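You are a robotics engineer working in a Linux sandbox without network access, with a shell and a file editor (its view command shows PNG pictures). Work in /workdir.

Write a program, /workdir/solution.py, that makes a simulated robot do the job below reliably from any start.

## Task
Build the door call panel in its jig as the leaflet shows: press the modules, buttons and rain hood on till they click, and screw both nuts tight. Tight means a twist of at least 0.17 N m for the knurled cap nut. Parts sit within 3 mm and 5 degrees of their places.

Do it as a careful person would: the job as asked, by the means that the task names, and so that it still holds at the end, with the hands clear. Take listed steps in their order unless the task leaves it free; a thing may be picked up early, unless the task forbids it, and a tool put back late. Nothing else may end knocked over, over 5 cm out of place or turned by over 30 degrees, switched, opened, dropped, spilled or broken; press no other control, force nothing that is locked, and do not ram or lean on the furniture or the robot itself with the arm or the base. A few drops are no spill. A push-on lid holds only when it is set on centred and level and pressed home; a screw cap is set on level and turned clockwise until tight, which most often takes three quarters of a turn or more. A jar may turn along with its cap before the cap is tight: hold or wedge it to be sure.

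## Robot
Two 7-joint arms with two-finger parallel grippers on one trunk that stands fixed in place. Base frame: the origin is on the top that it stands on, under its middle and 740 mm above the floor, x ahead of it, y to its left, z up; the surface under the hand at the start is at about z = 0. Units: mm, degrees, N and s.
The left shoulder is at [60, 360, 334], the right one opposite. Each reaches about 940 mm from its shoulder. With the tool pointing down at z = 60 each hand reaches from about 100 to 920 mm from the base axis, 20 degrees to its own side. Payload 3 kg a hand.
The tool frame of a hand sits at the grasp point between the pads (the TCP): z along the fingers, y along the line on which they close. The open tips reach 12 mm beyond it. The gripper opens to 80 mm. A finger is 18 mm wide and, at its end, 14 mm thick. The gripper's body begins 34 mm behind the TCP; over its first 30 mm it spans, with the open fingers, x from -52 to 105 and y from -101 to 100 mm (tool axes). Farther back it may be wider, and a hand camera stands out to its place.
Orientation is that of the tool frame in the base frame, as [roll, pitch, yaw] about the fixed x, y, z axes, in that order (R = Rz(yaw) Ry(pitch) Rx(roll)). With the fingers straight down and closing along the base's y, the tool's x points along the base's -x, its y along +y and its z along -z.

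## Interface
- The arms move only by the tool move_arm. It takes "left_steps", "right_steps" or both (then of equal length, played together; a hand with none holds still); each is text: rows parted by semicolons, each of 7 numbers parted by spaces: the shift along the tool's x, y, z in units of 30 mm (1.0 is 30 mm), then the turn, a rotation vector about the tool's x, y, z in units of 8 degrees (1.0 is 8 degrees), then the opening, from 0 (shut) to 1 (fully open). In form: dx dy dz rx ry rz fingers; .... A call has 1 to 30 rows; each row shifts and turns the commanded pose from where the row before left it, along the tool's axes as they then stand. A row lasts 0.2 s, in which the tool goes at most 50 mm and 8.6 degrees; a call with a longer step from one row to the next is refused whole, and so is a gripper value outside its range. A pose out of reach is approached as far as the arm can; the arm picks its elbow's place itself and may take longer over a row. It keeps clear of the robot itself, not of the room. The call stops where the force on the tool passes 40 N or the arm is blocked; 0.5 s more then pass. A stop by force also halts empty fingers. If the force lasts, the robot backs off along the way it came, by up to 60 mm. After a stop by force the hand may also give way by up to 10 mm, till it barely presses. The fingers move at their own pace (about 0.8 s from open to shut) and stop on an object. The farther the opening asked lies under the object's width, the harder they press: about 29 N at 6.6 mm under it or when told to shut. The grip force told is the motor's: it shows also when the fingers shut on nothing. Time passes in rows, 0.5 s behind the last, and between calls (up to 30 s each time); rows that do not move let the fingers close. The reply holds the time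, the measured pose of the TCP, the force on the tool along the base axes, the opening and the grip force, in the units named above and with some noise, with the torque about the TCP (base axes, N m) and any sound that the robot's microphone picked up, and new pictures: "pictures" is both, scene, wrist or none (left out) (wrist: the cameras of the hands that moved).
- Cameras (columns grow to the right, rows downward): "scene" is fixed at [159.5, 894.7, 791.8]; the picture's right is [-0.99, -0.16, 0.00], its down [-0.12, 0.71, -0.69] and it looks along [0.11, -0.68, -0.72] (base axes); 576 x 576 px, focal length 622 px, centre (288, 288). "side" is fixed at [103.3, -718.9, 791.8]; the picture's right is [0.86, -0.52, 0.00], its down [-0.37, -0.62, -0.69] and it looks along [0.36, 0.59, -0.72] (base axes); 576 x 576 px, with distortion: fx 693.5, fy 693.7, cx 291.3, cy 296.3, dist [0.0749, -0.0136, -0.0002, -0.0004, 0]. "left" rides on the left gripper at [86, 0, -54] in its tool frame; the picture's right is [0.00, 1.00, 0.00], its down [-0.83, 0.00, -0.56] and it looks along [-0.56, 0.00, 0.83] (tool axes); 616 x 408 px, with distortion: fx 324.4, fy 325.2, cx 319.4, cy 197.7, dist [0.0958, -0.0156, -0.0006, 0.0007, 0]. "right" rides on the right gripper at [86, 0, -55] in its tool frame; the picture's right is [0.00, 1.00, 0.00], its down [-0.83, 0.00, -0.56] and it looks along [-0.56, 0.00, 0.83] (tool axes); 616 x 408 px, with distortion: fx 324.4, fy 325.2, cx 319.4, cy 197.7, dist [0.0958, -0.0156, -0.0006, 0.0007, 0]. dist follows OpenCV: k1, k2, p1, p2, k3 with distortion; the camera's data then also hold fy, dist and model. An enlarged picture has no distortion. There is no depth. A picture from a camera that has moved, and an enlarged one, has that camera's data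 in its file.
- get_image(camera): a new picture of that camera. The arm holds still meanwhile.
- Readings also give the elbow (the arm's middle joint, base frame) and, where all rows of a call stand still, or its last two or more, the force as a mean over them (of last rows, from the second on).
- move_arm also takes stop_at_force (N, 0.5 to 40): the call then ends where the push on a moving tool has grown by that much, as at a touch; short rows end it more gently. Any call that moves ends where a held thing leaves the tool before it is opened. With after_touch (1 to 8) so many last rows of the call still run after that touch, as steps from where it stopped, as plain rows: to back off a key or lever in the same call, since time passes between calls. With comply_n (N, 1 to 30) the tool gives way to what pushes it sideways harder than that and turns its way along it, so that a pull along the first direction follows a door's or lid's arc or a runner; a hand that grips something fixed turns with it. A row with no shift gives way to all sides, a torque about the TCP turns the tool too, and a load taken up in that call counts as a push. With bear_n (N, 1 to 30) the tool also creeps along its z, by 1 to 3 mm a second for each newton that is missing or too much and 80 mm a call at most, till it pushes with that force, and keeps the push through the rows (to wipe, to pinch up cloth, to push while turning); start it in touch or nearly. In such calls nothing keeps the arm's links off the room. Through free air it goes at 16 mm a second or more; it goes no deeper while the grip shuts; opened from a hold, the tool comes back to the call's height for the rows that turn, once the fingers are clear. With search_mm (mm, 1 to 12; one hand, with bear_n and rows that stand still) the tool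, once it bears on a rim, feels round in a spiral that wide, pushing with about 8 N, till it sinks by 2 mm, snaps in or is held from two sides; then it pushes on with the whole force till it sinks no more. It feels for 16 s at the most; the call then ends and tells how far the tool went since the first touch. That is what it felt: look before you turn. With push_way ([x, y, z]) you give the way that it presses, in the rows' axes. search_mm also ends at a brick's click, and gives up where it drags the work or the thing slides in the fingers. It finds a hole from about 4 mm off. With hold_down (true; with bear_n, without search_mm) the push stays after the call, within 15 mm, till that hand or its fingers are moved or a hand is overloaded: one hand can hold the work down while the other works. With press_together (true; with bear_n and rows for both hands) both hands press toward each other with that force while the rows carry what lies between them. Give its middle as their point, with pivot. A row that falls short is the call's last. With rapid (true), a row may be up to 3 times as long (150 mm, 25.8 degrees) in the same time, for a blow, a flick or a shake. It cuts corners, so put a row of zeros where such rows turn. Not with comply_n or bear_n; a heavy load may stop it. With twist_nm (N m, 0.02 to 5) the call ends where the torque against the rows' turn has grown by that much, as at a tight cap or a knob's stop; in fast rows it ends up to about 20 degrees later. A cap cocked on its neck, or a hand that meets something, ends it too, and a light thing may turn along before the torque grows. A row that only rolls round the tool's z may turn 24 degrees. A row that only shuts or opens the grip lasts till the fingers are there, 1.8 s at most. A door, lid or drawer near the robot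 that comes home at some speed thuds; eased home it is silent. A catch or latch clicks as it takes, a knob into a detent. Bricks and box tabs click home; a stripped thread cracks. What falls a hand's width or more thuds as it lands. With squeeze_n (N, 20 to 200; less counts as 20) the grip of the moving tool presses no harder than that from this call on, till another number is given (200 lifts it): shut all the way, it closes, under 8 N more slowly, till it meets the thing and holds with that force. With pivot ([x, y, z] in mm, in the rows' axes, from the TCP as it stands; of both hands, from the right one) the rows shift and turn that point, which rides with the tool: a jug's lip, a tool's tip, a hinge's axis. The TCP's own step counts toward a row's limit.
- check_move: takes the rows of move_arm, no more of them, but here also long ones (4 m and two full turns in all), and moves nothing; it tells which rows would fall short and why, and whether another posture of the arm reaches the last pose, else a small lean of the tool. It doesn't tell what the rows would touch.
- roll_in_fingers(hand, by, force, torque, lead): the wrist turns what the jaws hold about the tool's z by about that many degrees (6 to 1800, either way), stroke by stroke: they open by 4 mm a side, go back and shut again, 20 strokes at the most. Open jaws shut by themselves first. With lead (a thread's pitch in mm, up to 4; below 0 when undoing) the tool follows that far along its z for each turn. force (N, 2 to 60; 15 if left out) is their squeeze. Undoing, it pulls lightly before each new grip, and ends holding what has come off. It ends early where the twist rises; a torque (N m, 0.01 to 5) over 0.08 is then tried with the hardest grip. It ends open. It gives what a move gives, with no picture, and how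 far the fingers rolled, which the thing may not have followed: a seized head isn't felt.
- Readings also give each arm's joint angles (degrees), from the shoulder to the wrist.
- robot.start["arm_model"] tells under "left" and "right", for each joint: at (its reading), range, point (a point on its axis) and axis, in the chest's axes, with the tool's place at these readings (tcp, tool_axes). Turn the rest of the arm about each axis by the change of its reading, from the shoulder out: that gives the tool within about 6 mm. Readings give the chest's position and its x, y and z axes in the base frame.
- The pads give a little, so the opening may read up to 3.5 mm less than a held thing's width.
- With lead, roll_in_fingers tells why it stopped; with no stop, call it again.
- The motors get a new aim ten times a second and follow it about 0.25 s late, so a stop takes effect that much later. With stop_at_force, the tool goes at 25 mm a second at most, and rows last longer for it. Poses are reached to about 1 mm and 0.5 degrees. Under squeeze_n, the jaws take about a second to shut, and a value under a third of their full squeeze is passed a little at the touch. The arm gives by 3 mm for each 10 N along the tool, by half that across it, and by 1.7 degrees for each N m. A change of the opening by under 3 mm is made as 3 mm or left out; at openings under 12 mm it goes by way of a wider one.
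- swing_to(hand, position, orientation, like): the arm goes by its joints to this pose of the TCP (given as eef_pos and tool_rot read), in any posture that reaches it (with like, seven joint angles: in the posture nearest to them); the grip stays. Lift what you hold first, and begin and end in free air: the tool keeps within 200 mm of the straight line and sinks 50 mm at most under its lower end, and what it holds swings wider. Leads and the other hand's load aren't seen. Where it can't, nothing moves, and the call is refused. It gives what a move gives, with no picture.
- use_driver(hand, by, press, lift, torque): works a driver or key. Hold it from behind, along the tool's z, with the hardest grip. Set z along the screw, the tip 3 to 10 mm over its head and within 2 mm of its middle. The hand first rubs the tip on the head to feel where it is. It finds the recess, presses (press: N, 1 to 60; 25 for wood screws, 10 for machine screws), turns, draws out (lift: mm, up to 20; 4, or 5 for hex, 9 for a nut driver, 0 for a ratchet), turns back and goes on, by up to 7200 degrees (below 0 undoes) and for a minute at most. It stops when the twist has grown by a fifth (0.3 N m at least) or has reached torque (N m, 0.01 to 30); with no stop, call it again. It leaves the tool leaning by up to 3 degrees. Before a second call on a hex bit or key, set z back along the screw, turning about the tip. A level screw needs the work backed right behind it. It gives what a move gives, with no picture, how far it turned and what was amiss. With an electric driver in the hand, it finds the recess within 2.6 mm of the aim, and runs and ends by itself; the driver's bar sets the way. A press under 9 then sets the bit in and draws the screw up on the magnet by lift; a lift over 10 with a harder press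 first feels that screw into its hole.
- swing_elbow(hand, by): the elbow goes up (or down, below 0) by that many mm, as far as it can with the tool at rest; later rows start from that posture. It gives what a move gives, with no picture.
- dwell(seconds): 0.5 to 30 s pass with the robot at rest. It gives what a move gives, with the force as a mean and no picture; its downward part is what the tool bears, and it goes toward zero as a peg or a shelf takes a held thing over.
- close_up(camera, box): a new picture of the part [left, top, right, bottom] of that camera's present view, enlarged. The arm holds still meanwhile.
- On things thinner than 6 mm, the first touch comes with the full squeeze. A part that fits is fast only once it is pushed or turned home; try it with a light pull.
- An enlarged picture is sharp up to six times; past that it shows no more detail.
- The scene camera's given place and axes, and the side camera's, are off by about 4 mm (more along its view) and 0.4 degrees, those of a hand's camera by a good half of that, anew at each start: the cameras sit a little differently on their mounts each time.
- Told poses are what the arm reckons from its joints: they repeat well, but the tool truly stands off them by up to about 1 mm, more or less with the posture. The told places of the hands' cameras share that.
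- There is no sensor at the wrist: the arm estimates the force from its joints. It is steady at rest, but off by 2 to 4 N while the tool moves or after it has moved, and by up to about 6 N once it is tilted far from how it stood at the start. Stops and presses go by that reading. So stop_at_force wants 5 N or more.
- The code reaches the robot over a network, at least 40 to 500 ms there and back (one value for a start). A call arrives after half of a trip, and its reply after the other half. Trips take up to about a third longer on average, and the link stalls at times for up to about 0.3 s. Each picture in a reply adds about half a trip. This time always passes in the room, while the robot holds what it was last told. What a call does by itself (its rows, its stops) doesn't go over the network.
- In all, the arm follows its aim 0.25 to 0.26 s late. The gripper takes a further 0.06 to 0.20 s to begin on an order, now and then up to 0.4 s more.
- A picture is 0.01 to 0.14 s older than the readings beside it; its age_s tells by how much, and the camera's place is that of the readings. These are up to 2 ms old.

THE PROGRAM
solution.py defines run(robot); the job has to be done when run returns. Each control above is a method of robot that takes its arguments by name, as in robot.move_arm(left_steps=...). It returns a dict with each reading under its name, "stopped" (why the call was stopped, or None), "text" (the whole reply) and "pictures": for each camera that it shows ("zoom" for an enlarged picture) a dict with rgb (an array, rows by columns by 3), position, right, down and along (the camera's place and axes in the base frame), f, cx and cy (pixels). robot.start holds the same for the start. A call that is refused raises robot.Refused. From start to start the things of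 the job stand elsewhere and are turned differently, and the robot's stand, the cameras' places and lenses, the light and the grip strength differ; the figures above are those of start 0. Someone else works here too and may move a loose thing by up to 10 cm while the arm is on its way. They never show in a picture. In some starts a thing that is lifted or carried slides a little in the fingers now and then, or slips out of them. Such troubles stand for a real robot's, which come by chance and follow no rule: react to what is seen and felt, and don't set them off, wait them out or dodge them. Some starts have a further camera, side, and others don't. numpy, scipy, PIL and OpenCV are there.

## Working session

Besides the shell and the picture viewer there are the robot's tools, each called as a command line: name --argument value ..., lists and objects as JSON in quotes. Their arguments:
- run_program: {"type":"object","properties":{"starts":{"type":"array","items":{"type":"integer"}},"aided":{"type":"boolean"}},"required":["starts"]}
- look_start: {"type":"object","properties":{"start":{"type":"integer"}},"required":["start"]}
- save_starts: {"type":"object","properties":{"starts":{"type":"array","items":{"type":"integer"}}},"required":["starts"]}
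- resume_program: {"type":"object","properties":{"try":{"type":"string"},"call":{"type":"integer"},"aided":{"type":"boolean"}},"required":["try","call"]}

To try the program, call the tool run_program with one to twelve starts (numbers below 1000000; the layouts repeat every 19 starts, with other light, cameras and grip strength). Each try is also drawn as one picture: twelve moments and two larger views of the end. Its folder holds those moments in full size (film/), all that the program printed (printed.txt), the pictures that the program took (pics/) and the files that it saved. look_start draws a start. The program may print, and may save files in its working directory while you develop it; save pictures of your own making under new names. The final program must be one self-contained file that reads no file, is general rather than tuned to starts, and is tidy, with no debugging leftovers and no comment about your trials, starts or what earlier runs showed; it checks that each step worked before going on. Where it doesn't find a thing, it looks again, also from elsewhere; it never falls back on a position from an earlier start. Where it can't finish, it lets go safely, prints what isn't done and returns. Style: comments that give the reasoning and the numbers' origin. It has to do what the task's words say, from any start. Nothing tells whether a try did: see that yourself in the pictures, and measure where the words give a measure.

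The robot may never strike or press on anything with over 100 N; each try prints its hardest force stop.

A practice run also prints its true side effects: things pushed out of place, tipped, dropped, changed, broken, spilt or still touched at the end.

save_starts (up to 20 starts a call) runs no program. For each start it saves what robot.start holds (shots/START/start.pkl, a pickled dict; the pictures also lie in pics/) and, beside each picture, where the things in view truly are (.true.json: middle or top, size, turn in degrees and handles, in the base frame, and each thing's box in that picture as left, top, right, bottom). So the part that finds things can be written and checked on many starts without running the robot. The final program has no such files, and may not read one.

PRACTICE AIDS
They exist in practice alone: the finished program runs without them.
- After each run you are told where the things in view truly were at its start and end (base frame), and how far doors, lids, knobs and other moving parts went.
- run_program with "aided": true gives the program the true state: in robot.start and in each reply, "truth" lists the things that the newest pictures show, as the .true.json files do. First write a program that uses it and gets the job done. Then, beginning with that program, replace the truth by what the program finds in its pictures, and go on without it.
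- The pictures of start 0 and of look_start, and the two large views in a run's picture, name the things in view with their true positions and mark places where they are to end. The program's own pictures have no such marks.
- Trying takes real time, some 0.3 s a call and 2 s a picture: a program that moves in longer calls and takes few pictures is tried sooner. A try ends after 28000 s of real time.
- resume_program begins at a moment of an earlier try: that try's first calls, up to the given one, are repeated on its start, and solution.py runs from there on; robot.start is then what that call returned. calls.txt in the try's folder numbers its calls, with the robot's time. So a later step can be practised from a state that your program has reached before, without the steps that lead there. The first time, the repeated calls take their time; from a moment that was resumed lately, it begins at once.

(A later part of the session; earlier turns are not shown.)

```bash
cd /workdir && cat src/60_arm.py src/55_room.py
```

```text
# ---------------------------------------------------------------------------------------------
# An arm: rows, swings, routes and its camera
# ---------------------------------------------------------------------------------------------

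class Trouble(Exception):
    """A step did not go as planned; the caller looks again and makes a new plan."""


# A held thing, the tool's pose in its frame, and its width between the pads.
Load = collections.namedtuple('Load', 'thing grasp width')

JAW_ROOM = 8        # how much wider than a part the fingers come and go
LINK_ROOM = 13      # what check_move keeps free between the robot's links
HOVER = 60          # from so high over a grasp, the hand's camera sees the part and all round it

# Facing backward, an arm turns the narrow side of its shoulder to the other one's work.
PARKED = np.array([-158.0, 12, 0, 108, 0, 60, -45])


def divided(path, step):
    """A path of postures with more put in, so that no joint turns by over a step at a time."""
    return np.vstack([np.linspace(a, b, 2 + int(np.abs(b - a).max() / step))
                      for a, b in zip(path, path[1:])])


class Arm:
    def __init__(self, robot, name, room):
        self.robot, self.name, self.room, self.reply = robot, name, room, robot.start
        self.chain = Chain(robot.start['arm_model'][name], np.array(robot.start['chest position']))
        self.other, self.rng = None, np.random.default_rng(0)
        self.aim = self.pose                        # the commanded pose, which rows add to
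        self.gap = min(self.read('opening'), 80.0)  # the commanded opening
        self.load = None                            # what the fingers hold
        picture = robot.start['pictures'][name]
        self.camera = inverse(self.pose) @ camera_pose(picture)     # in the tool frame
        self.lens = {key: picture[key] for key in ('f', 'cx', 'cy', 'dist')}
        self.size = np.array(picture['rgb'].shape[1::-1])
        self.mat = None                             # the mat's colour in this camera

    def note(self, reply):
        self.reply = self.other.reply = reply
        # A push fit snaps as it goes home, and pops if it is pulled off again.
        heard = ' '.join(line for line in reply['text'].splitlines() if line.startswith('heard'))
        for sound in re.findall('snap|pop', heard):
            self.room.snapped = sound == 'snap'
        # A held thing reads up to 3.5 mm narrower than it is.
        if self.load and self.read('opening') < self.load.width - 5:
            thing, self.load, self.aim = self.load.thing, None, self.pose
            thing.lose(self.pose[:3, 3])
            raise Trouble(f'the {thing.kind} slipped out of the fingers')

    def read(self, key):
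        return self.reply[f'{self.name}_{key}']

    @property
    def pose(self):
        T = shift(*self.read('eef_pos'))
        T[:3, :3] = Rotation.from_euler('xyz', self.read('tool_rot'), degrees=True).as_matrix()
        return T

    @property
    def joints(self):
        return np.array(self.read('joint angles'))

    # -- straight moves --

    def rows(self, poses, step, rate, rest=0):
        """Calls whose rows lead from the commanded pose through the poses, then stand still.

        A row goes `step` mm and `rate` degrees at most; the robot allows 50 and 8.6.
        """
        rows, at = [], self.aim
        for A, B in zip((self.aim, *poses), poses):
            way, angle = apart(A, B)
            n = max(1, math.ceil(way / step), math.ceil(angle / rate))
            for i in range(n):
                # The robot rounds a row to 0.1 mm, so each one makes up for the one before.
                D = inverse(at) @ nudge(A, difference(A, B) * (i + 1) / n)
                by, about = D[:3, 3].round(1), rotvec(D).round(1)
                at = at @ shift(*by) @ turn(*about)
                rows.append([*by / 30, *about / 8])
        rows = [' '.join(f'{v:.5f}' for v in [*row, self.gap / 80])
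                for row in rows + [[0] * 6] * rest]
        return [{f'{self.name}_steps': '; '.join(rows[i:i + 30])} for i in range(0, len(rows), 30)]

    def can(self, *poses):
        """Whether the robot's own check lets the tool pass through these poses from here."""
        return 'fall short' not in self.robot.check_move(**self.rows(poses, 2000, 90)[0])['text']

    def move(self, *poses, step=30.0, rate=8.3, rest=0, **options):
        """Move straight through the poses; gives why the call was stopped, or None."""
        for steps in self.rows(poses, step, rate, rest):
            self.note(self.robot.move_arm(**steps, **options))
            short = 'out of reach' in self.reply['text']
            if short or self.reply['stopped']:
                self.aim = self.pose
                return self.reply['stopped'] or 'out of reach'
        self.aim = self.pose if 'bear_n' in options else [self.aim, *poses][-1]
        return None

    def touch(self, tool, slow):
        """Move to a pose till something is felt, the last mm at 10 mm/s; tells whether it was.

        The force reads up to 4 N off in motion; the arm's lag adds 8 N to the 8 N that stop it.
        """
        return bool(self.move(shift(z=slow) @ tool, step=10, stop_at_force=8)
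                    or self.move(tool, step=2, stop_at_force=8))

    def grip(self, gap, **options):
        if gap != self.gap:
            self.gap = min(gap, 80.0)
            self.move(rest=1, **options)

    # -- postures and routes --

    def body(self, other=PARKED):
        """The rest of the robot as this arm's obstacles, with the other arm in a posture."""
        axes = [arm.chain.shoulder[:2] for arm in (self, self.other)]
        # check_move keeps the hand 101 mm off a base's axis.
        bases = [(*axis, z, 101 if z < 170 else 72) for axis in axes for z in range(20, 300, 20)]
        # The mast between the bases: a puck, a plate on it, and a pole that leans backward.
        mast = [*[(0, 0, z, 50) for z in (10, 40)],
                *[(x, y, 98, 19) for x in range(45, -100, -15) for y in (-11, 11)],
                *[((100 - z) / 5, 0, z, 22) for z in range(115, 640, 15)]]
        return np.vstack([bases, mast, self.other.chain.links(other)[0] + [0, 0, 0, LINK_ROOM]])

    def self_gap(self, q, other=PARKED):
        """How far each posture keeps the arm and its hand off the rest of the robot."""
        body, links = self.body(other), self.chain.links(q)
        back = np.linalg.inv(self.chain.forward(q)[0])
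        near = np.concatenate([np.broadcast_to(body, (len(q), *body.shape)), links[:, :5]], 1)
        local = near[..., :3] @ back[:, :3, :3].transpose(0, 2, 1) + back[:, None, :3, 3]
        hand = (box_distance(hand_boxes(40)[:-1], local) - near[..., 3]).min(1)
        foreign = np.hypot(*(body[:, :2] - self.chain.shoulder[:2]).T) > 1
        forearm, shoulder = links[:, 8:, None], links[:, None, :2]
        folded = np.linalg.norm((forearm - shoulder)[..., :3], axis=3)
        folded -= forearm[..., 3] + shoulder[..., 3]
        return np.minimum.reduce([hand, sphere_gap(links[:, :7], body[foreign]),
                                  sphere_gap(links[:, 8:], body), folded.min((1, 2)) - LINK_ROOM])

    def postures(self, targets, rise=0):
        """For each tool pose: the best posture so high over it, from which the tool can come
        straight down, and its cost (infinite where there is none)."""
        best, least = np.zeros((len(targets), 7)), np.full(len(targets), np.inf)
        for elbow in (0.0, -40.0, 40.0):
            index = np.flatnonzero(least > 1.5)
            if not len(index):
                break
            q, reached = self.chain.natural(targets[index], elbow)
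            q, index = q[reached], index[reached]
            if not len(index):
                continue
            top, reached = self.chain.solve(shift(z=rise) @ targets[index], q, free=True)
            gap = np.min([self.self_gap(q), self.self_gap(top),
                          self.room.link_gap(self.chain.links(q)[:, 5:])], 0)
            # The arm is stretched when the fourth joint reads about 27.
            slack = np.min([(self.chain.slack(p), (p[:, 3] - 33) / 2) for p in (q, top)], (0, 1))
            cost = (np.maximum(30 - gap, 0) / 15 + np.maximum(6 - gap, 0) / 2
                    + np.maximum(12 - slack, 0) / 4
                    + np.maximum(np.abs(q[:, 4]) - 45, 0) / 60 + abs(elbow) / 40)
            cost[(gap < 0) | (slack < 2) | ~reached] = np.inf
            better = cost < least[index]
            best[index[better]], least[index[better]] = top[better], cost[better]
        return best, least

    def raised(self, q, rise):
        """The posture from which move_arm goes straight down to q, or None."""
        T = self.chain.forward(q)[0]
        for z in np.linspace(0, rise, math.ceil(abs(rise) / 25) + 1)[1:]:
            q, reached = self.chain.solve(shift(z=z) @ T, q, free=True)
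            if not reached[0] or self.chain.slack(q)[0] < 2:
                return None
        return q.reshape(7)

    def leg(self, start, goal, height):
        """Postures along the joints' own way, with the tool kept level or lifted to a height."""
        ends = []
        for q in (start, goal):
            ends.append(self.raised(q, max(height - self.chain.forward(q)[0][0, 2, 3], 0)))
            if ends[-1] is None:
                return None
        n = math.ceil(np.abs(ends[1] - ends[0])[:6].max() / 35 + 0.01)
        q = np.linspace(*ends, n + 1)
        T = self.chain.forward(q)[0]
        T[:, 2, 3] = np.linspace(T[0, 2, 3], T[-1, 2, 3], n + 1)
        level, reached = self.chain.solve(T, q)
        keep = reached & (np.abs(level - q).max(1) < 25) & (self.chain.slack(level) > 2)
        q[keep] = level[keep]
        return [start, *q, goal]

    def gaps(self, q):
        """Per posture: how far it keeps off the rest of the robot, and off the room."""
        links = self.room.link_gap(self.chain.links(q)[:, 5:])
        hand = self.room.travel_gap(self.chain.forward(q)[0], self.gap, self.load)
        return np.c_[self.self_gap(q, self.other.joints), np.minimum(links, hand)]

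    def plain_route(self, start, goal, needed):
        """A path that goes up, across and down, as low as possible; None if there is none."""
        # A detour leads over the middle of the table, or close round the arm's own base.
        vias = [np.r_[j1, j2, 0, j4, 0, j6, (start[6] + goal[6]) / 2]
                for j2, j4, j6 in ((-5, 150, 35), (-30, 140, 70))
                for j1 in ((start[0] + goal[0]) / 2, 30)]
        for height in (0, 110, 150, 220, 300, 380):
            for stops in [[start, goal]] + [[start, via, goal] for via in vias if height > 110]:
                legs = [self.leg(a, b, height) for a, b in zip(stops, stops[1:])]
                if None not in legs and (self.gaps(divided(sum(legs, []), 4)) >= needed).all():
                    return sum(legs, [])
        return None

    def random_route(self, start, goal, needed):
        """Grow clear paths from both ends toward random postures, till both reach the same one."""
        trees, spread = ([[start]], [[goal]]), np.array([25, 20, 8, 20, 25, 25, 60])
        for _ in range(300):
            target = start + self.rng.random() * (goal - start) + self.rng.normal(0, spread)
            target = target.clip(self.chain.low + 6, self.chain.high - 6)
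            arrived = []
            for tree in trees:
                path = min(tree, key=lambda path: norm((path[-1] - target) / spread))
                q = divided([path[-1], target], 4)
                clear = (self.gaps(q) >= needed).all(1)
                if clear.all() or clear.argmin() > 4:
                    tree.append([*path, target if clear.all() else q[clear.argmin() - 2]])
                arrived.append(clear.all())
            if all(arrived):
                return divided(trees[0][-1] + trees[1][-1][::-1], 45)
        return None

    def travel(self, goal, pose=None):
        """Swing to a posture along a clear route, and end at the pose given for it."""
        if goal is not PARKED and np.abs(self.other.joints - PARKED).max() > 15:
            self.other.travel(PARKED)
        for route in (self.plain_route, self.random_route, self.random_route):
            # A path keeps 5 mm off the robot and 15 mm off the room, or as much as its ends do.
            needed = np.minimum(self.gaps(np.array([self.joints, goal])).min(0), (5, 15)) - 2
            path = route(self.joints, goal, needed)
            if path is not None:
                with contextlib.suppress(self.robot.Refused):
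                    return self.swing_along(path, pose)
        raise Trouble(f'the {self.name} arm has no clear way')

    def swing_along(self, path, pose):
        for q in path:
            if np.abs(q - self.joints).max() < 2:
                continue
            # The arm's model is good to some mm only, so the very last pose is told exactly.
            last = pose is not None and np.abs(q - path[-1]).max() < 2
            T = pose if last else self.chain.forward(q)[0][0]
            angles = Rotation.from_matrix(T[:3, :3]).as_euler('xyz', degrees=True)
            try:
                reply = self.robot.swing_to(hand=self.name, position=T[:3, 3].tolist(),
                                            orientation=angles.tolist(), like=q.tolist())
                self.aim = T
                self.note(reply)
            except self.robot.Refused:
                # A swing keeps further off the robot's body than rows along the same way do.
                poses = [*self.chain.forward(divided([self.joints, q], 12))[0][1:-1], T]
                if not self.can(*poses):
                    raise
                self.move(*poses, step=15, rate=5)
            if self.reply['stopped'] or apart(T, self.pose)[0] > 4:
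                self.aim = self.pose
                raise Trouble(f'the {self.name} arm stopped on its way')
        if pose is not None and max(apart(self.aim, pose)) > 0.1:
            self.move(pose)

    def clear_height(self, tool):
        """How far over a pose the hand and its load are free to travel."""
        rises = np.arange(HOVER, 180, 10)
        poses = np.array([shift(z=z) @ tool for z in rises])
        return rises[self.room.travel_gap(poses, self.gap, self.load).clip(max=15).argmax()]

    def hover(self, tool):
        """Go over a pose, to a clear height if the arm reaches it, ready to come straight down."""
        for rise in (self.clear_height(tool), HOVER):
            (top,), (cost,) = self.postures(tool[None], rise)
            if np.isfinite(cost):
                self.travel(top, shift(z=rise) @ tool)
                if self.can(tool):
                    return
        raise Trouble(f'the {self.name} arm cannot reach down there')

    def rise(self, base):
        """Go straight up to the clear height over a pose below the tool."""
        way = base[2, 3] + self.clear_height(base) - self.aim[2, 3]
        if way > 1:
            self.move(shift(z=way) @ self.aim, step=15)

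    def let_go(self):
        """Open the fingers a little, and lift them clear."""
        self.load = None
        if self.gap == 0:
            self.grip(self.read('opening') + JAW_ROOM + 0.5)
        self.rise(self.aim)

    # -- the hand's camera --

    def look(self, points=None):
        """An undistorted picture: the whole view, or enlarged round some points."""
        # The camera's told place strays up to 2 mm from the tool's, so the settled tool's is used.
        self.note(self.robot.dwell(seconds=0.5))
        low, high = np.zeros(2), self.size
        if points is not None:
            p = apply(inverse(self.pose @ self.camera), points)
            xy = p[:, :2] / np.maximum(p[:, 2:], 1)
            r2 = np.square(xy).sum(1, keepdims=True).clip(max=1.5)
            k1, k2 = self.lens['dist'][:2]
            xy *= 1 + k1 * r2 + k2 * r2 ** 2
            uv = self.lens['f'] * xy + [self.lens['cx'], self.lens['cy']]
            low, high = uv.min(0).clip(0, self.size), uv.max(0).clip(0, self.size)
        half = np.maximum((high - low) / 2, self.size / 12)      # sharp up to six times
        middle = np.clip((low + high) / 2, half, self.size - half)
        box = [int(v) for v in (*(middle - half), *(middle + half))]
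        picture = self.robot.close_up(camera=self.name, box=box)['pictures']['zoom']
        view = View(picture, self.pose @ self.camera, self.mat)
        view.blockers = [(fingers_shape(round(self.read('opening'))), self.pose)]
        view.robot = np.vstack([self.body(self.other.joints), self.chain.links(self.joints)[0, :9]])
        view.robot[:, 3] = view.robot[:, 3].clip(min=32)    # so that none of the mast peeps out
        return view


# ---------------------------------------------------------------------------------------------
# What is known of the room
# ---------------------------------------------------------------------------------------------

class Thing:
    def __init__(self, kind, x=0.0, z=0.0):
        self.kind, self.shape = kind, SHAPES[kind]
        self.seat = shift(x, 0, z)              # its place in the panel, from the jig's underside
        self.pose, self.score = None, 0.0       # where it lies, and how well it was seen there
        self.last_seen = None                   # where to look first when it is lost
        self.aslant = False                     # whether it may lie other than flat on the table
        self.searches = 0                       # how often it was sought since it was last held
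        self.seated = False                     # whether it lies on its seat, loose or not
        self.fitted = False                     # whether it is part of the panel
        self.tries = 0                          # how often it was taken to its seat

    @property
    def item(self):
        return self.shape, self.pose

    @property
    def middle(self):
        return apply(self.pose, self.shape.middle)

    def put(self, pose, score=1.0, aslant=False):
        self.pose, self.score, self.aslant = pose, score, aslant

    def lose(self, place=None):
        self.last_seen = self.middle if place is None else place
        self.pose, self.score, self.seated = None, 0.0, False


# The ground as a grid of points, as far as the arms reach and their cameras see.
CELL = 5
GROUND = np.stack(np.meshgrid(np.arange(-150, 900, CELL), np.arange(-800, 1000, CELL), 0.0,
                              indexing='ij'), -1)[:, :, 0]


def on_ground(view, mask):
    """A mask of pixels, carried over to the cells of the ground."""
    uv = view.project(GROUND)
    return (sample(mask.astype(np.uint8), uv.round()) > 0) & view.inside(uv)


class Room:
    def __init__(self, things):
        self.things = things
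        self.leaflet = Thing('leaflet')
        self.clutter = np.zeros((0, 4))
        self.snapped = False        # whether a click was heard since a part was last picked up
        self.mat = np.array([[-150, -800], [900, 1000]])        # its near right and far left corner
        # Till the table has been seen, the hands stay high and come no nearer to the wall.
        self.floor, self.wall = 290.0, 720.0

    def known(self, without=()):
        return [t.item for t in (*self.things, self.leaflet)
                if t.pose is not None and t not in without]

    def on_mat(self, points, margin=0):
        places = points[:, :2]
        return ((places > self.mat[0] + margin) & (places < self.mat[1] - margin)).all(1)

    def unexplained(self, view, *without):
        """The pixels over the mat that show neither it, nor the robot, nor a known thing."""
        mask = (view.paints[..., 0] < 0.3) & ~view.hidden & ~view.covered(self.known(without), 3)
        v, u = np.nonzero(mask)
        mask[v, u] = self.on_mat(view.ground(np.c_[u, v]))
        return cv2.morphologyEx(mask.astype(np.uint8), cv2.MORPH_OPEN, np.ones((2, 2)))

    def expected(self, view, without):
        """How well each pixel fits the paint that the mat and the known things would show there."""
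        solids = [(paint, apply(T, corners)) for shape, T in self.known([without])
                  for paint, corners in shape.solids]
        drawn = np.zeros(view.rgb.shape[:2], np.uint8)
        for paint, corners in sorted(solids, key=lambda solid: solid[1][:, 2].max()):
            cv2.fillConvexPoly(drawn, view.outline(corners), list(PAINTS).index(paint))
        near = [cv2.dilate(np.uint8(drawn == i), None) for i in range(len(PAINTS))]
        return (view.paints * np.dstack(near)).max(2)

    def chart_mat(self, views):
        """Find the mat's edges, and the leaflet from the bare mat round its foot."""
        bare = np.any([on_ground(v, (v.paints[..., 0] > 0.5) & ~v.hidden) for v in views], axis=0)
        labels, _ = ndimage.label(ndimage.binary_opening(bare, iterations=2))
        cells = GROUND[labels == np.bincount(labels[labels > 0]).argmax()][:, :2]
        self.mat = np.percentile(cells, [0.7, 99.9], axis=0)
        # The table ends 40 mm beyond the mat, and the wall stands right behind it.
        self.floor, self.wall = 45.0, self.mat[1, 0] + 35

        x, y = np.mgrid[-300:301:CELL, -300:301:CELL]
        best = (0.4, None)
        for yaw in range(-130, -49, 2):     # the leaflet faces the robot, more or less
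            along, back, _ = apply(turn(z=-yaw), np.stack([x, y, 0 * x], -1)).transpose(2, 0, 1)
            outside = np.maximum(np.abs(along) - 210, -96.5 - back)
            inner, outer = (outside < 0) & (back < -20), (outside > 0) & (outside < 25) & (back < 0)
            foot = outer / outer.sum() - 4 * inner / inner.sum()
            merit = cv2.filter2D(bare.astype(np.float32), -1, foot, borderType=cv2.BORDER_CONSTANT)
            # The mat's own far edge looks much the same from the front.
            merit[GROUND[..., 0] > self.mat[1, 0] + 40] = 0
            if merit.max() > best[0]:
                best = merit.max(), on_table(*GROUND.reshape(-1, 3)[merit.argmax(), :2], yaw)
        if best[1] is not None:
            freedom = [4, 4, 0.5, 0.1, 0.1, 1]
            self.leaflet.pose, _ = fit_pose(self.leaflet.shape, best[1], views, freedom)
        return bare

    def chart_clutter(self, views, bare):
        """Whatever else stands on the mat counts as 80 mm high, more than a tub or a carton."""
        foreign = np.any([on_ground(view, self.unexplained(view)) for view in views], axis=0)
        cells = GROUND[::2, ::2][ndimage.binary_opening(foreign & ~bare, iterations=2)[::2, ::2]]
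        self.clutter = spheres(np.vstack([cells + [0, 0, z] for z in (10, 30, 50, 70)]), 10)

    def obstacles(self, without=()):
        return np.vstack([self.clutter, *[spheres(apply(T, shape.bulk), 0)
                                          for shape, T in self.known(without)]])

    def link_gap(self, links):
        tall = self.obstacles()
        gap = sphere_gap(links, tall[tall[:, 2] > 60])
        return np.minimum.reduce([gap, (links[..., 2] - links[..., 3]).min(1),
                                  self.wall - (links[..., 0] + links[..., 3]).max(1)])

    def box_gaps(self, boxes, poses, obstacles, floor, enough):
        """How far some boxes keep off obstacles, floor and wall at each pose, up to `enough`."""
        corners = box_corners(boxes) @ poses[:, :3, :3].transpose(0, 2, 1) + poses[:, None, :3, 3]
        lows, highs = corners.min(1), corners.max(1)
        gaps = np.minimum(lows[:, 2] - floor, self.wall - highs[:, 0]).clip(max=enough)

        def within(points, low, high):
            reach = enough + points[:, 3:]
            return points[((points[:, :3] > low - reach) & (points[:, :3] < high + reach)).all(1)]

        obstacles = within(obstacles, lows.min(0), highs.max(0))
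        for i in np.flatnonzero(gaps > 0) if len(obstacles) else ():
            near = within(obstacles, lows[i], highs[i])
            if not len(near):
                continue
            near[:, :3] = apply(inverse(poses[i]), near[:, :3])
            near = within(near, boxes[..., 0].min(0), boxes[..., 1].max(0))
            gaps[i] = (box_distance(boxes, near[:, :3]) - near[:, 3]).min(initial=gaps[i])
        return gaps

    def travel_gap(self, poses, gap, load):
        """How far the hand and its load keep off the room at each of the tool's poses."""
        bulk = [(hand_boxes(load.width if load else gap), poses)]
        if load:
            bulk.append((load.thing.shape.bounds, poses @ inverse(load.grasp)))
        obstacles = self.obstacles()
        return np.min([self.box_gaps(*b, obstacles, self.floor, 20) for b in bulk], axis=0)
```

```bash
cd /workdir && cat tools/seg.sh tools/sm.sh; cat tools/dbg.py; ls runs/049_start4076; grep -n "Trying again" runs/049_start40{76,83,73,70}/printed.txt | cut -c1-200
```

```text
#!/bin/sh
# seg.sh RUN FROM TO [width]
awk -v a=$2 -v b=$3 '$1>=a && $1<=b {$2=""; print}' /workdir/runs/$1/log.txt | sed 's/  */ /g; s/stopped in row/row/; s/; the commanded pose is now the measured one//' | cut -c1-${4:-160}; echo
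#!/bin/sh
# sm.sh RUNPREFIX: one short summary per run
for d in /workdir/runs/$1*; do
  echo "== $(basename $d) L$(( ${d##*start} % 19 )) $(tail -1 $d/log.txt | tr -s ' ') plans $(grep -c PLAN $d/log.txt) high $(grep HIGH $d/log.txt | grep -vc nut) | $(tail -1 $d/printed.txt | cut -c1-80)"
  awk '/PLAN/{p=$4} /TROUBLE|passed its limit|heard: [^s]/{s=$0; gsub(/ +/," ",s); sub(/F \[.*STOP/,"",s); print "  ", substr(s,1,130)} /CHECK/{if($6>2.2) print "  ",$1,$4,"miss",$6}' $d/log.txt | head -${N:-14}
done


# ---- development logging ----
import os, sys, time, warnings
warnings.simplefilter('ignore')
np.set_printoptions(precision=2, suppress=True, linewidth=200)
_S = dict(n=0, t=0.0, calls=0, robot=None, truth=None)
_LOG = open('log.txt', 'w', buffering=1)
def log(*a): print('%4d %6.1f' % (_S['calls'], _S['t']), *a, file=_LOG)
def ypr(T): return ' '.join('%.1f' % v for v in np.r_[T[:3, 3], Rotation.from_matrix(T[:3, :3]).as_euler('xyz', degrees=True)])
def vec(v): return '[' + ' '.join('%.2f' % x for x in v) + ']'
def _wrap(owner, name, after):
    old = owner[name] if isinstance(owner, dict) else getattr(owner, name)
    def new(*a, **k):
        r = old(*a, **k); after(r, *a, **k); return r
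    owner.__setitem__(name, new) if isinstance(owner, dict) else setattr(owner, name, new)
def _save(view, items, tag):
    im = view.rgb.copy()
    for shape, T in items:
        for u, v in view.project(apply(T, shape.points[view.visible(shape, T)])):
            cv2.circle(im, (int(u * 16), int(v * 16)), 10, (255, 0, 255), -1, cv2.LINE_AA, 4)
    name = 'o%04d_%s.jpg' % (_S['calls'], tag); cv2.imwrite(name, im[..., ::-1], [cv2.IMWRITE_JPEG_QUALITY, 88])
def _keep(view, tag, **more):
    import pickle
    pickle.dump(dict(rgb=cv2.imencode('.png', view.rgb)[1], f=view.f, centre=view.centre, pose=view.pose, mat=view.mat, robot=view.robot, truth=_S['truth'], **more), open('v%04d_%s.pkl' % (_S['calls'], tag), 'wb'))
def _kind(shape): return next((k for k, s in SHAPES.items() if s is shape), 'panel')
def _fit(r, shape, guess, views, freedom, axes=np.eye(4)):
    f = sys._getframe(2); who = f.f_code.co_name
    if who in ('confirm', 'inspect', 'settle'): return
    if who == '<listcomp>': who = sys._getframe(3).f_code.co_name
    if who == 'view_load' and freedom[0] == 3 and r[1] < .45: return
    d = difference(guess, r[0]); R = axes[:3, :3]
    log('  fit', who, _kind(shape), 'sup %.2f' % r[1], 'by', vec(np.r_[d[:3] @ R, d[3:] @ R]), '' if who in ('view_load', 'fit_mount') else ypr(r[0]))
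    _save(views[0], [(shape, r[0])], who + '_' + _kind(shape))
_wrap(globals(), 'fit_pose', _fit)
def _confirm(r, view, shape, guess):
    if sys._getframe(2).f_code.co_name == 'identify': return
    log('  confirm', _kind(shape), 'score %.2f paint %.2f' % (r[0], paint_scores(view, paint_template(shape, r[1], 4), r[1][None])[0]), 'by', vec(difference(guess, r[1])), ypr(r[1])); _save(view, [(shape, r[1])], 'confirm_' + _kind(shape))
_wrap(globals(), 'confirm', _confirm)
def _identify(r, view, kinds, spots, pitch, *a):
    if pitch < 10: _keep(view, 'id', spots=spots, kinds=list(kinds))
    second = next((e for e in r if e[1] != r[0][1]), None) if r else None
    log('  identify', len(spots), '%.2f %s %s' % (r[0][0], r[0][1], ypr(r[0][2])) if r else list(kinds), '| %.2f %s' % second[:2] if second else '')
    if r and (pitch < 10 or r[0][0] > .4): _save(view, [(SHAPES[r[0][1]], r[0][2])], 'id_' + r[0][1])
_wrap(globals(), 'identify', _identify)
def _lean(T): return round(math.copysign(math.degrees(math.acos(min(1, -T[2, 2]))), T[2, 0]))
def _plan(m, self, thing, seat, *a):
    log('PLAN', thing.kind, 'cpu %.0f' % time.process_time(), *([] if m.arm is None else [m.arm.name, 'cost %.1f w %.0f lean %d/%d' % (m.cost, m.width, _lean(thing.pose @ m.grasp), _lean(m.target @ m.grasp)), 'G', ypr(m.grasp), '->', 'seat' if m.result is None else ypr(m.result)]))
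_wrap(Planner, 'plan', _plan)
def _down(r, self, arm, target):
    c = box_corners(arm.load.thing.shape.bounds); off = apply(arm.pose @ inverse(arm.load.grasp), c) - apply(target, c)
    log('  down' if r < 3.5 else '  HIGH', arm.load.thing.kind, 'mean', vec(off.mean(0)), 'max %.1f' % off[:, 2].max())
_wrap(Job, 'height_over', _down)
_wrap(Job, 'lower', lambda r, self, arm, target: log('  lower %.2f' % r))
_wrap(Arm, 'random_route', lambda r, self, a, b, n: log('  random_route', self.name, None if r is None else len(r), a.round(), b.round(), n))
_note = Arm.note
def note(self, reply):
    _S['t'] = reply['time']
    extra = [l[:130] for l in reply['text'].split('\n') if not l.startswith(('left_', 'right_', 'chest', 'time', 'stops so')) and 'joints allow' not in l and 'changed by as much' not in l]
    f = sys._getframe(2); who = f.f_code.co_name
    if who == 'look' or who == 'touch' and not extra[1:] and 'heard' not in reply['text']: pass
    elif extra or reply['stopped'] or who == 'press_hood' or who == 'grip' and self.gap == 0 and f.f_back.f_code.co_name != 'screw':
        n = self.name
        log('   ', who, n[0], 'z %.1f' % reply[n + '_eef_pos'][2], 'F', reply[n + '_contact_force'], 'M', reply[n + '_moment'], 'o', reply[n + '_opening'], reply[n + '_grip_force'], 'STOP' if reply['stopped'] else '', *extra)
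    _note(self, reply)
Arm.note = note
def _ti(self, *a): Exception.__init__(self, *a); log('TROUBLE', *a)
Trouble.__init__ = _ti
class Spy:
    def __init__(self, robot):
        self._r = robot
        if 'left' not in (robot.start.get('pictures') or {}) or 'right' not in robot.start['pictures']:
            pics = {n: robot.get_image(camera=n)['pictures'][n] for n in ('left', 'right')}
            self.start = {**robot.start, 'pictures': pics}
    def __getattr__(self, k):
        v = getattr(self._r, k)
        if k in ('start', 'Refused'): return v
        def call(**kw):
            _S['calls'] += 1
            try: r = v(**kw)
            except self._r.Refused as e:
                log('REFUSED', k, str(e)[:100], np.round(kw.get('like', 0), 0), 'from', _S.get('q', {}).get(kw.get('hand')), 'other', _S.get('q', {}).get({'left': 'right', 'right': 'left'}.get(kw.get('hand')))); raise
            if 'left_joint angles' in r: _S['q'] = {n: np.round(r[n + '_joint angles']) for n in ('left', 'right')}
            if k == 'dwell': _S['last'] = r
            if k == 'close_up' and 'last' in _S:
                n, l = kw['camera'], _S['last']; T = shift(*l[n + '_eef_pos']); T[:3, :3] = Rotation.from_euler('xyz', l[n + '_tool_rot'], degrees=True).as_matrix()
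                print(n, _S['calls'], *apply(inverse(T), r['pictures']['zoom']['position']).round(2), file=open('mounts.txt', 'a'))
            if r.get('truth'): _S['truth'] = r['truth']
            return r
        return call
def _truth(r, self, arm, part, *a):
    seat = self.seat(part, part.pose); d = difference(seat, part.pose); R = self.jig.pose[:3, :3]
    t = [t for t in _S['truth'] or [] if part.kind in t['name'] and norm(np.array(t['centre']) - part.middle) < 30]
    log('  CHECK', part.kind, 'miss %.1f' % r, vec(np.r_[d[:3] @ R, d[3:] @ R]), *([t[0]['centre'], t[0]['yaw'], t[0].get('tilt')] if t else []))
_wrap(Job, 'check_seat', _truth)
_wrap(Job, 'free_turn', lambda r, self, arm, stud, way: way > 0 and log('  stroke', 8 * len(r), 'z %.1f aim %.1f nut %.1f' % (arm.pose[2, 3], arm.aim[2, 3], stud[2, 3]), 'F', arm.read('contact_force'), 'o', arm.read('opening')))
def _inspect(r, self, thing, guess):
    log('  inspect', thing.kind, '%.2f' % r, 'guess', ypr(guess), *([] if thing.pose is None else ['now', ypr(thing.pose)]), *[[t['centre'], t['yaw'], t.get('tilt')] for t in _S['truth'] or [] if thing.kind in t['name'] and norm(np.array(t['centre']) - apply(guess, thing.shape.middle)) < 60])
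    for i, v in enumerate(_S["round"][:1]): _save(v, [(thing.shape, guess if thing.pose is None else thing.pose)], 'inspect%d' % i)
def _round(r, self, thing, point, height, corners=None):
    _S['round'] = r
    for i, v in enumerate(r): _keep(v, 'round%d' % i, kind=thing.kind, point=point, known=[(_kind(s), T) for s, T in self.room.known([thing])], tool=v.blockers[0][1], area=self.room.mat)
_wrap(Finder, 'inspect', _inspect); _wrap(Finder, 'views_round', _round)
import pickle, base64
def _dump(job):
    r = job.room
    st = dict(things=[{k: v for k, v in vars(t).items() if k != 'shape'} for t in (*r.things, r.leaflet)], room={k: v for k, v in vars(r).items() if k not in ('things', 'leaflet')},
              arms=[dict(mat=a.mat, aim=a.aim, gap=a.gap, camera=a.camera) for a in job.arms])
    pickle.dump(st, open('state_%04d.pkl' % _S['calls'], 'wb'))
def _restore(job, st):
    r = job.room
    for t, d in zip((*r.things, r.leaflet), st['things']): vars(t).update(d)
    vars(r).update(st['room'])
    for a, d in zip(job.arms, st['arms']): vars(a).update(d)
_advance = Job.advance
def advance(self, part, *a): _dump(self); return _advance(self, part, *a)
Job.advance = advance
_run = run
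_print = print
def print(*a, **k):
    if k or not str(a[0]).startswith('Trying'): _print(*a, **k)
def run(robot):
    _run(Spy(robot)); log('END cpu %.0f' % time.process_time())
calls.txt
film.png
log.txt
mounts.txt
o0011_fit_mount_panel.jpg
o0031_fit_mount_panel.jpg
o0038_chart_mat_leaflet.jpg
o0038_id_backplate.jpg
o0038_id_board.jpg
o0038_id_fascia.jpg
o0038_id_jig.jpg
o0044_id_red.jpg
o0046_id_nut.jpg
o0048_id_speaker.jpg
o0050_id_nut.jpg
o0052_id_yellow.jpg
o0054_id_hood.jpg
o0056_id_reader.jpg
o0058_id_camera.jpg
o0060_id_blue.jpg
o0062_id_green.jpg
o0064_id_nut.jpg
o0066_id_nut.jpg
o0068_id_nut.jpg
o0070_id_nut.jpg
o0076_id_nut.jpg
o0078_id_nut.jpg
o0080_id_nut.jpg
o0087_view_seat_panel.jpg
o0091_reach_backplate.jpg
o0100_view_load_backplate.jpg
o0105_view_load_backplate.jpg
o0108_view_load_backplate.jpg
o0112_check_seat_backplate.jpg
o0112_view_seat_panel.jpg
o0128_reach_board.jpg
o0142_view_load_board.jpg
o0170_view_seat_panel.jpg
o0175_reach_board.jpg
o0199_id_board.jpg
o0208_inspect0.jpg
o0231_view_seat_panel.jpg
o0235_reach_board.jpg
o0244_view_load_board.jpg
o0249_view_load_board.jpg
o0253_check_seat_board.jpg
o0253_view_seat_panel.jpg
o0258_reach_blue.jpg
o0269_view_load_blue.jpg
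o0280_view_seat_panel.jpg
o0285_reach_camera.jpg
o0295_view_load_camera.jpg
o0300_view_load_camera.jpg
o0309_view_seat_panel.jpg
o0317_reach_speaker.jpg
o0333_view_load_speaker.jpg
o0338_view_load_speaker.jpg
o0367_reach_red.jpg
o0380_view_load_red.jpg
o0411_view_seat_panel.jpg
o0416_reach_red.jpg
o0427_view_load_red.jpg
o0432_view_load_red.jpg
o0441_reach_yellow.jpg
o0452_view_load_yellow.jpg
o0463_view_seat_panel.jpg
o0467_reach_yellow.jpg
o0476_view_load_yellow.jpg
o0481_view_load_yellow.jpg
o0484_view_load_yellow.jpg
o0506_reach_green.jpg
o0518_view_load_green.jpg
o0547_view_seat_panel.jpg
o0552_reach_green.jpg
o0562_view_load_green.jpg
o0567_view_load_green.jpg
o0577_reach_blue.jpg
o0588_view_load_blue.jpg
o0599_view_seat_panel.jpg
o0603_reach_blue.jpg
o0629_id_blue.jpg
o0649_view_seat_panel.jpg
o0653_reach_blue.jpg
o0674_id_blue.jpg
o0691_view_seat_panel.jpg
o0695_reach_blue.jpg
o0705_view_load_blue.jpg
o0710_view_load_blue.jpg
o0713_view_load_blue.jpg
o0735_view_seat_panel.jpg
o0740_reach_reader.jpg
o0750_view_load_reader.jpg
o0755_view_load_reader.jpg
o0776_view_seat_panel.jpg
o0780_reach_fascia.jpg
o0789_view_load_fascia.jpg
o0794_view_load_fascia.jpg
o0798_check_seat_fascia.jpg
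o0798_view_seat_panel.jpg
o0805_view_seat_panel.jpg
o0812_reach_nut.jpg
o0824_view_load_nut.jpg
o0829_view_load_nut.jpg
o0840_check_seat_nut.jpg
o0840_view_seat_panel.jpg
o0864_id_nut.jpg
o0871_reach_nut.jpg
o0881_view_load_nut.jpg
o0910_reach_nut.jpg
o0921_view_load_nut.jpg
o0936_reach_nut.jpg
o0950_view_load_nut.jpg
o0962_view_seat_panel.jpg
o0968_reach_nut.jpg
o0979_view_load_nut.jpg
o0984_view_load_nut.jpg
o1109_check_seat_nut.jpg
o1109_view_seat_panel.jpg
o1115_view_seat_panel.jpg
o1120_reach_nut.jpg
o1130_view_load_nut.jpg
o1135_view_load_nut.jpg
o1239_check_seat_nut.jpg
o1239_view_seat_panel.jpg
o1246_view_seat_panel.jpg
o1253_reach_hood.jpg
o1264_view_load_hood.jpg
o1269_view_load_hood.jpg
o1273_check_seat_hood.jpg
o1273_view_seat_panel.jpg
o1279_reach_hood.jpg
printed.txt
solution.py
state_0080.pkl
state_0112.pkl
state_0147.pkl
state_0208.pkl
state_0253.pkl
state_0274.pkl
state_0303.pkl
state_0341.pkl
state_0385.pkl
state_0435.pkl
state_0457.pkl
state_0487.pkl
state_0523.pkl
state_0571.pkl
state_0593.pkl
state_0629.pkl
state_0674.pkl
state_0716.pkl
state_0758.pkl
state_0798.pkl
state_0864.pkl
state_0886.pkl
state_0926.pkl
state_0955.pkl
state_1109.pkl
state_1239.pkl
state_1273.pkl
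v0044_id.pkl
v0046_id.pkl
v0048_id.pkl
v0050_id.pkl
v0052_id.pkl
v0054_id.pkl
v0056_id.pkl
v0058_id.pkl
v0060_id.pkl
v0062_id.pkl
v0064_id.pkl
v0066_id.pkl
v0068_id.pkl
v0070_id.pkl
v0076_id.pkl
v0078_id.pkl
v0080_id.pkl
v0208_round0.pkl
v0208_round1.pkl
v0208_round2.pkl
v0629_id.pkl
v0674_id.pkl
v0864_id.pkl
```

```bash
cd /workdir && tools/seg.sh 049_start4076 798 890 220; tools/seg.sh 049_start4083 715 800 220; grep -n "STOP\|CHECK nut" runs/049_start4073/log.txt | tail -22 | cut -c1-220
```

```text
798 fit view_seat panel sup 0.64 by [0.13 0.20 0.22 0.02 -0.00 -0.04] 256.6 198.9 10.2 0.0 0.0 -90.3
798 fit check_seat fascia sup 0.76 by [0.11 -0.21 -0.16 0.30 -0.03 0.02] 256.7 198.7 26.1 0.0 0.3 -90.3
798 fit check_seat fascia sup 0.75 by [0.12 -0.27 -5.04 0.27 -0.07 0.00] 256.7 198.6 26.2 0.1 0.3 -90.3
798 CHECK fascia miss 1.0 [0.21 0.11 -0.16 0.02 0.30 0.02]
798 PLAN nut cpu 74 right cost 5.5 w 23 lean -15/-15 G 0.0 3.2 17.8 180.0 15.0 90.0 -> seat
805 fit view_seat panel sup 0.69 by [-0.91 0.27 0.30 -0.01 0.01 -0.06] 255.7 199.1 10.3 -0.0 -0.0 -90.4
812 fit reach nut sup 0.63 by [0.00 -4.70 -0.10 0.01 -0.01 0.14] 197.6 -93.5 -0.1 0.0 0.0 -28.5
816 grip r z 18.3 F [0.4, -1.5, 3.8] M [0.06, -0.01, -0.06] o 22.4 42.7
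824 fit view_load nut sup 0.72 by [-1.09 0.05 1.32 -0.06 -0.56 0.02]
827 lower 6.09
829 fit view_load nut sup 0.73 by [-0.28 -0.02 0.15 -0.02 -1.07 0.01]
829 HIGH nut mean [0.08 0.64 6.01] max 6.2
830 stroke 112 z 70.7 aim 70.7 nut 52.0 F [0.9, -1.1, 0.4] o 22.4
840 fit view_seat panel sup 0.67 by [-0.02 -0.12 0.23 -0.01 0.01 -0.12] 255.7 199.0 10.2 -0.0 -0.0 -90.5
840 fit check_seat nut sup 0.12 by [0.37 0.04 -0.43 -2.02 1.30 0.12] 257.2 328.5 45.3 -2.1 -1.1 -60.4
840 fit check_seat nut sup 0.28 by [4.89 0.46 1.09 22.56 -10.90 0.67] 261.7 329.0 51.8 21.1 13.8 -57.2
840 TROUBLE the nut does not show on its seat
864 identify 49 0.67 nut 253.2 412.9 13.1 180.0 -0.0 -40.8 | 0.27 hood
864 PLAN nut cpu 97 left cost 28.9 w 23 lean 30/30 G 1.2 -2.1 -5.2 0.0 30.0 120.0 -> 390.0 200.0 13.0 180.0 0.0 -120.0
871 fit reach nut sup 0.67 by [0.68 -0.70 0.11 -0.00 0.01 -0.69] 253.9 412.2 13.2 180.0 0.0 -41.5
875 grip l z 18.4 F [-2.6, -1.4, -1.1] M [0.28, -0.04, 0.13] o 22.4 42.7
881 fit view_load nut sup 0.69 by [0.50 0.19 0.51 0.06 0.78 0.03]
884 lower -0.52
886 PLAN nut cpu 105 right cost 20.2 w 23 lean -30/45 G -2.5 0.0 -5.2 0.0 -30.0 180.0 -> 396.5 200.0 11.5 -180.0 90.0 0.0

715 fit view_seat panel sup 0.64 by [-0.18 0.44 0.98 0.01 0.00 0.11] 257.1 250.9 11.0 -0.0 0.0 -89.7
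715 fit check_seat fascia sup 0.75 by [0.41 0.07 -0.06 0.19 0.07 -0.09] 257.5 251.0 26.9 -0.1 0.2 -89.8
715 fit check_seat fascia sup 0.75 by [0.38 -0.01 -4.98 0.17 0.11 -0.09] 257.5 250.9 27.0 -0.1 0.2 -89.8
715 CHECK fascia miss 0.8 [-0.07 0.41 -0.06 -0.07 0.19 -0.09]
715 PLAN nut cpu 116 right cost 7.8 w 23 lean 0/0 G 0.0 -0.0 18.0 180.0 0.0 120.0 -> seat
726 fit view_seat panel sup 0.66 by [0.91 0.48 1.19 0.00 0.00 -0.20] 258.0 251.4 11.2 -0.0 0.0 -89.9
732 fit reach nut sup 0.65 by [-1.94 0.32 -0.01 -0.00 -0.00 -1.10] 368.1 180.3 -0.0 0.0 0.0 -151.1
736 grip r z 18.0 F [1.1, 0.5, 0.7] M [0.14, 0.14, -0.17] o 22.9 41.2
742 fit view_load nut sup 0.68 by [-0.39 -0.30 -0.06 -0.02 -0.80 0.01]
745 lower 5.67
747 fit view_load nut sup 0.60 by [-0.73 0.30 -0.35 0.03 -0.58 0.00]
747 HIGH nut mean [-0.51 0.75 6.01] max 6.2
748 stroke 112 z 70.6 aim 70.7 nut 52.8 F [-0.2, -2.6, 1.4] o 22.9
758 fit view_seat panel sup 0.65 by [-0.28 -0.49 1.28 0.00 0.01 0.03] 257.7 250.9 11.3 -0.0 0.0 -89.9
758 fit check_seat nut sup 0.12 by [-1.15 0.50 0.26 2.03 -1.89 0.15] 256.3 380.9 47.0 2.6 0.8 -59.7
758 fit check_seat nut sup 0.14 by [-1.59 3.04 -1.57 8.92 9.11 -1.12] 255.9 383.4 50.2 -3.6 12.3 -61.4
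758 TROUBLE the nut does not show on its seat
782 identify 49 0.66 nut 348.1 455.4 13.1 -180.0 -0.0 -77.0 | 0.27 hood
782 PLAN nut cpu 122 left cost 22.8 w 23 lean 45/-30 G -6.2 0.0 -4.2 0.0 45.0 0.0 -> 433.2 154.4 11.5 -120.0 90.0 0.0
789 fit reach nut sup 0.74 by [-1.28 -2.65 0.05 -0.00 -0.00 -1.01] 346.8 452.8 13.1 -180.0 -0.0 -78.0
793 grip l z 17.6 F [1.1, 0.0, 0.1] M [0.06, 0.07, -0.1] o 22.6 41.2

62: 218  332.1     insert r z 42.6 F [0.6, 2.2, 2.7] M [-0.4, 0.12, -0.06] o 27.0 43.0 STOP the right tool went since the first touch: [-0.8, -2.2, -3.6] stopped in row 4 (right hand): it sank and bears again, or is held
100: 328  495.6     press r z 45.9 F [0.3, -0.7, 0.8] M [0.08, -0.04, 0.0] o 29.1 42.5 STOP heard: snap
109: 355  534.5     press r z 44.0 F [0.4, 0.4, 2.0] M [-0.25, 0.13, -0.05] o 29.1 43.1 STOP heard: snap
128: 466  714.4     insert r z 45.4 F [1.4, 2.3, 2.3] M [-0.3, 0.22, 0.05] o 29.1 43.5 STOP the right tool went since the first touch: [-1.2, -3.7, -2.4] stopped in row 4 (right hand): it sank and bears again, or is held
131: 469  718.1     press r z 44.3 F [0.9, 1.8, 1.2] M [-0.28, -0.12, 0.18] o 29.1 43.3 STOP heard: snap
145: 529  795.0     insert r z 44.1 F [0.2, 0.8, 2.2] M [-0.23, 0.16, 0.0] o 29.1 43.3 STOP the right tool went since the first touch: [-0.4, -1.0, -3.5] heard: snap stopped in row 4 (right hand): it sank and bears again
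147: 530  797.6     press r z 43.8 F [0.4, 0.7, 2.3] M [-0.29, 0.07, -0.02] o 29.1 43.0 STOP
169: 638  976.3     press r z 43.3 F [-0.4, 0.9, 1.9] M [-0.02, 0.1, -0.05] o 29.1 42.9 STOP heard: snap
183: 690 1060.4     insert r z 45.2 F [-1.7, -0.1, 3.1] M [-0.36, 0.03, -0.01] o 29.1 43.1 STOP the right tool went since the first touch: [2.0, -0.5, -2.6] stopped in row 4 (right hand): it sank and bears again, or is h
186: 693 1063.8     press r z 43.9 F [-1.4, 0.3, 0.9] M [-0.13, -0.02, 0.03] o 29.1 43.2 STOP heard: snap
195: 720 1101.4     press r z 44.6 F [-1.4, 0.9, 2.3] M [-0.05, 0.01, 0.12] o 29.1 43.2 STOP heard: snap
218: 790 1195.1     screw r z 69.7 F [-0.9, 0.7, 3.6] M [-0.05, 0.03, 0.0] o 22.1 42.9 STOP stopped in row 5 (right hand): the torque grew by the amount asked; the commanded pose is now the measured one
221: 804 1216.6     screw r z 69.1 F [-0.5, -0.9, 2.0] M [-0.2, -0.19, 0.15] o 22.6 42.5 STOP stopped in row 17 (right hand): the torque grew by the amount asked; the commanded pose is now the measured one
236: 902 1387.9     screw r z 64.1 F [-1.5, -0.2, 4.0] M [-0.52, -0.17, -0.17] o 22.7 43.2 STOP stopped in row 6 (right hand): the torque grew by the amount asked; the commanded pose is now the measured one
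238: 909 1393.5     screw r z 64.1 F [-2.9, 1.5, 3.3] M [-0.24, 0.02, -0.01] o 22.6 42.1 STOP stopped in row 2 (right hand): the torque grew by the amount asked; the commanded pose is now the measured one
240: 914 1397.8     screw r z 63.9 F [-2.0, 2.5, 2.4] M [0.01, 0.05, 0.06] o 22.7 42.9 STOP stopped in row 2 (right hand): the torque grew by the amount asked; the commanded pose is now the measured one
244: 918 1401.9   CHECK nut miss 0.7 [-0.25 -0.47 -0.09 -0.78 -0.04 0.45]
259: 981 1507.5     screw r z 66.2 F [-1.4, 0.8, 1.7] M [-0.04, -0.05, 0.05] o 22.9 42.7 STOP stopped in row 5 (right hand): the torque grew by the amount asked; the commanded pose is now the measured one
268:1037 1616.9     screw r z 62.4 F [-2.5, -0.6, 1.4] M [0.02, -0.11, -0.18] o 22.9 43.2 STOP stopped in row 21 (right hand): the torque grew by the amount asked; the commanded pose is now the measured one
270:1044 1625.9     screw r z 61.6 F [-1.5, 1.4, 1.7] M [-0.21, -0.14, -0.21] o 22.2 43.2 STOP stopped in row 4 (right hand): the torque grew by the amount asked; the commanded pose is now the measured one
272:1051 1631.9     screw r z 61.7 F [-1.2, -1.5, 1.9] M [-0.12, -0.2, 0.03] o 22.6 43.3 STOP stopped in row 2 (right hand): the torque grew by the amount asked; the commanded pose is now the measured one
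276:1055 1635.3   CHECK nut miss 1.0 [-0.74 0.56 -0.30 0.30 0.13 0.23]
```

```bash
cd /workdir && awk 'NR>=826 && NR<=842' runs/049_start4076/calls.txt | cut -c1-420; echo; awk 'NR>=744 && NR<=760' runs/049_start4083/calls.txt | cut -c1-420; grep -l "nut does not show on its seat" runs/*/log.txt
```

```text
826 1423.0 s move_arm
827 1424.3 s dwell
828 1424.6 s close_up
829 1425.0 s check_move
830 1428.6 s move_arm
831 1430.2 s move_arm
832 1431.2 s move_arm
833 1431.5 s check_move
834 1435.9 s move_arm
835 1437.3 s move_arm
836 1439.0 s move_arm
837 1440.5 s move_arm
838 1441.8 s dwell
839 1442.1 s close_up
840 1445.2 s swing_to
841 1447.0 s swing_to
842 1449.0 s swing_to

744 1374.6 s move_arm
745 1378.6 s move_arm
746 1380.0 s dwell
747 1380.3 s close_up
748 1380.8 s check_move
749 1384.5 s move_arm
750 1385.8 s move_arm
751 1386.8 s move_arm
752 1387.1 s check_move
753 1391.0 s move_arm
754 1392.5 s move_arm
755 1394.2 s move_arm
756 1395.9 s move_arm
757 1397.2 s dwell
758 1397.5 s close_up
759 1400.0 s swing_to
760 1401.9 s swing_to
runs/037_start2005/log.txt
runs/046_start4019/log.txt
runs/049_start4076/log.txt
runs/049_start4083/log.txt
```

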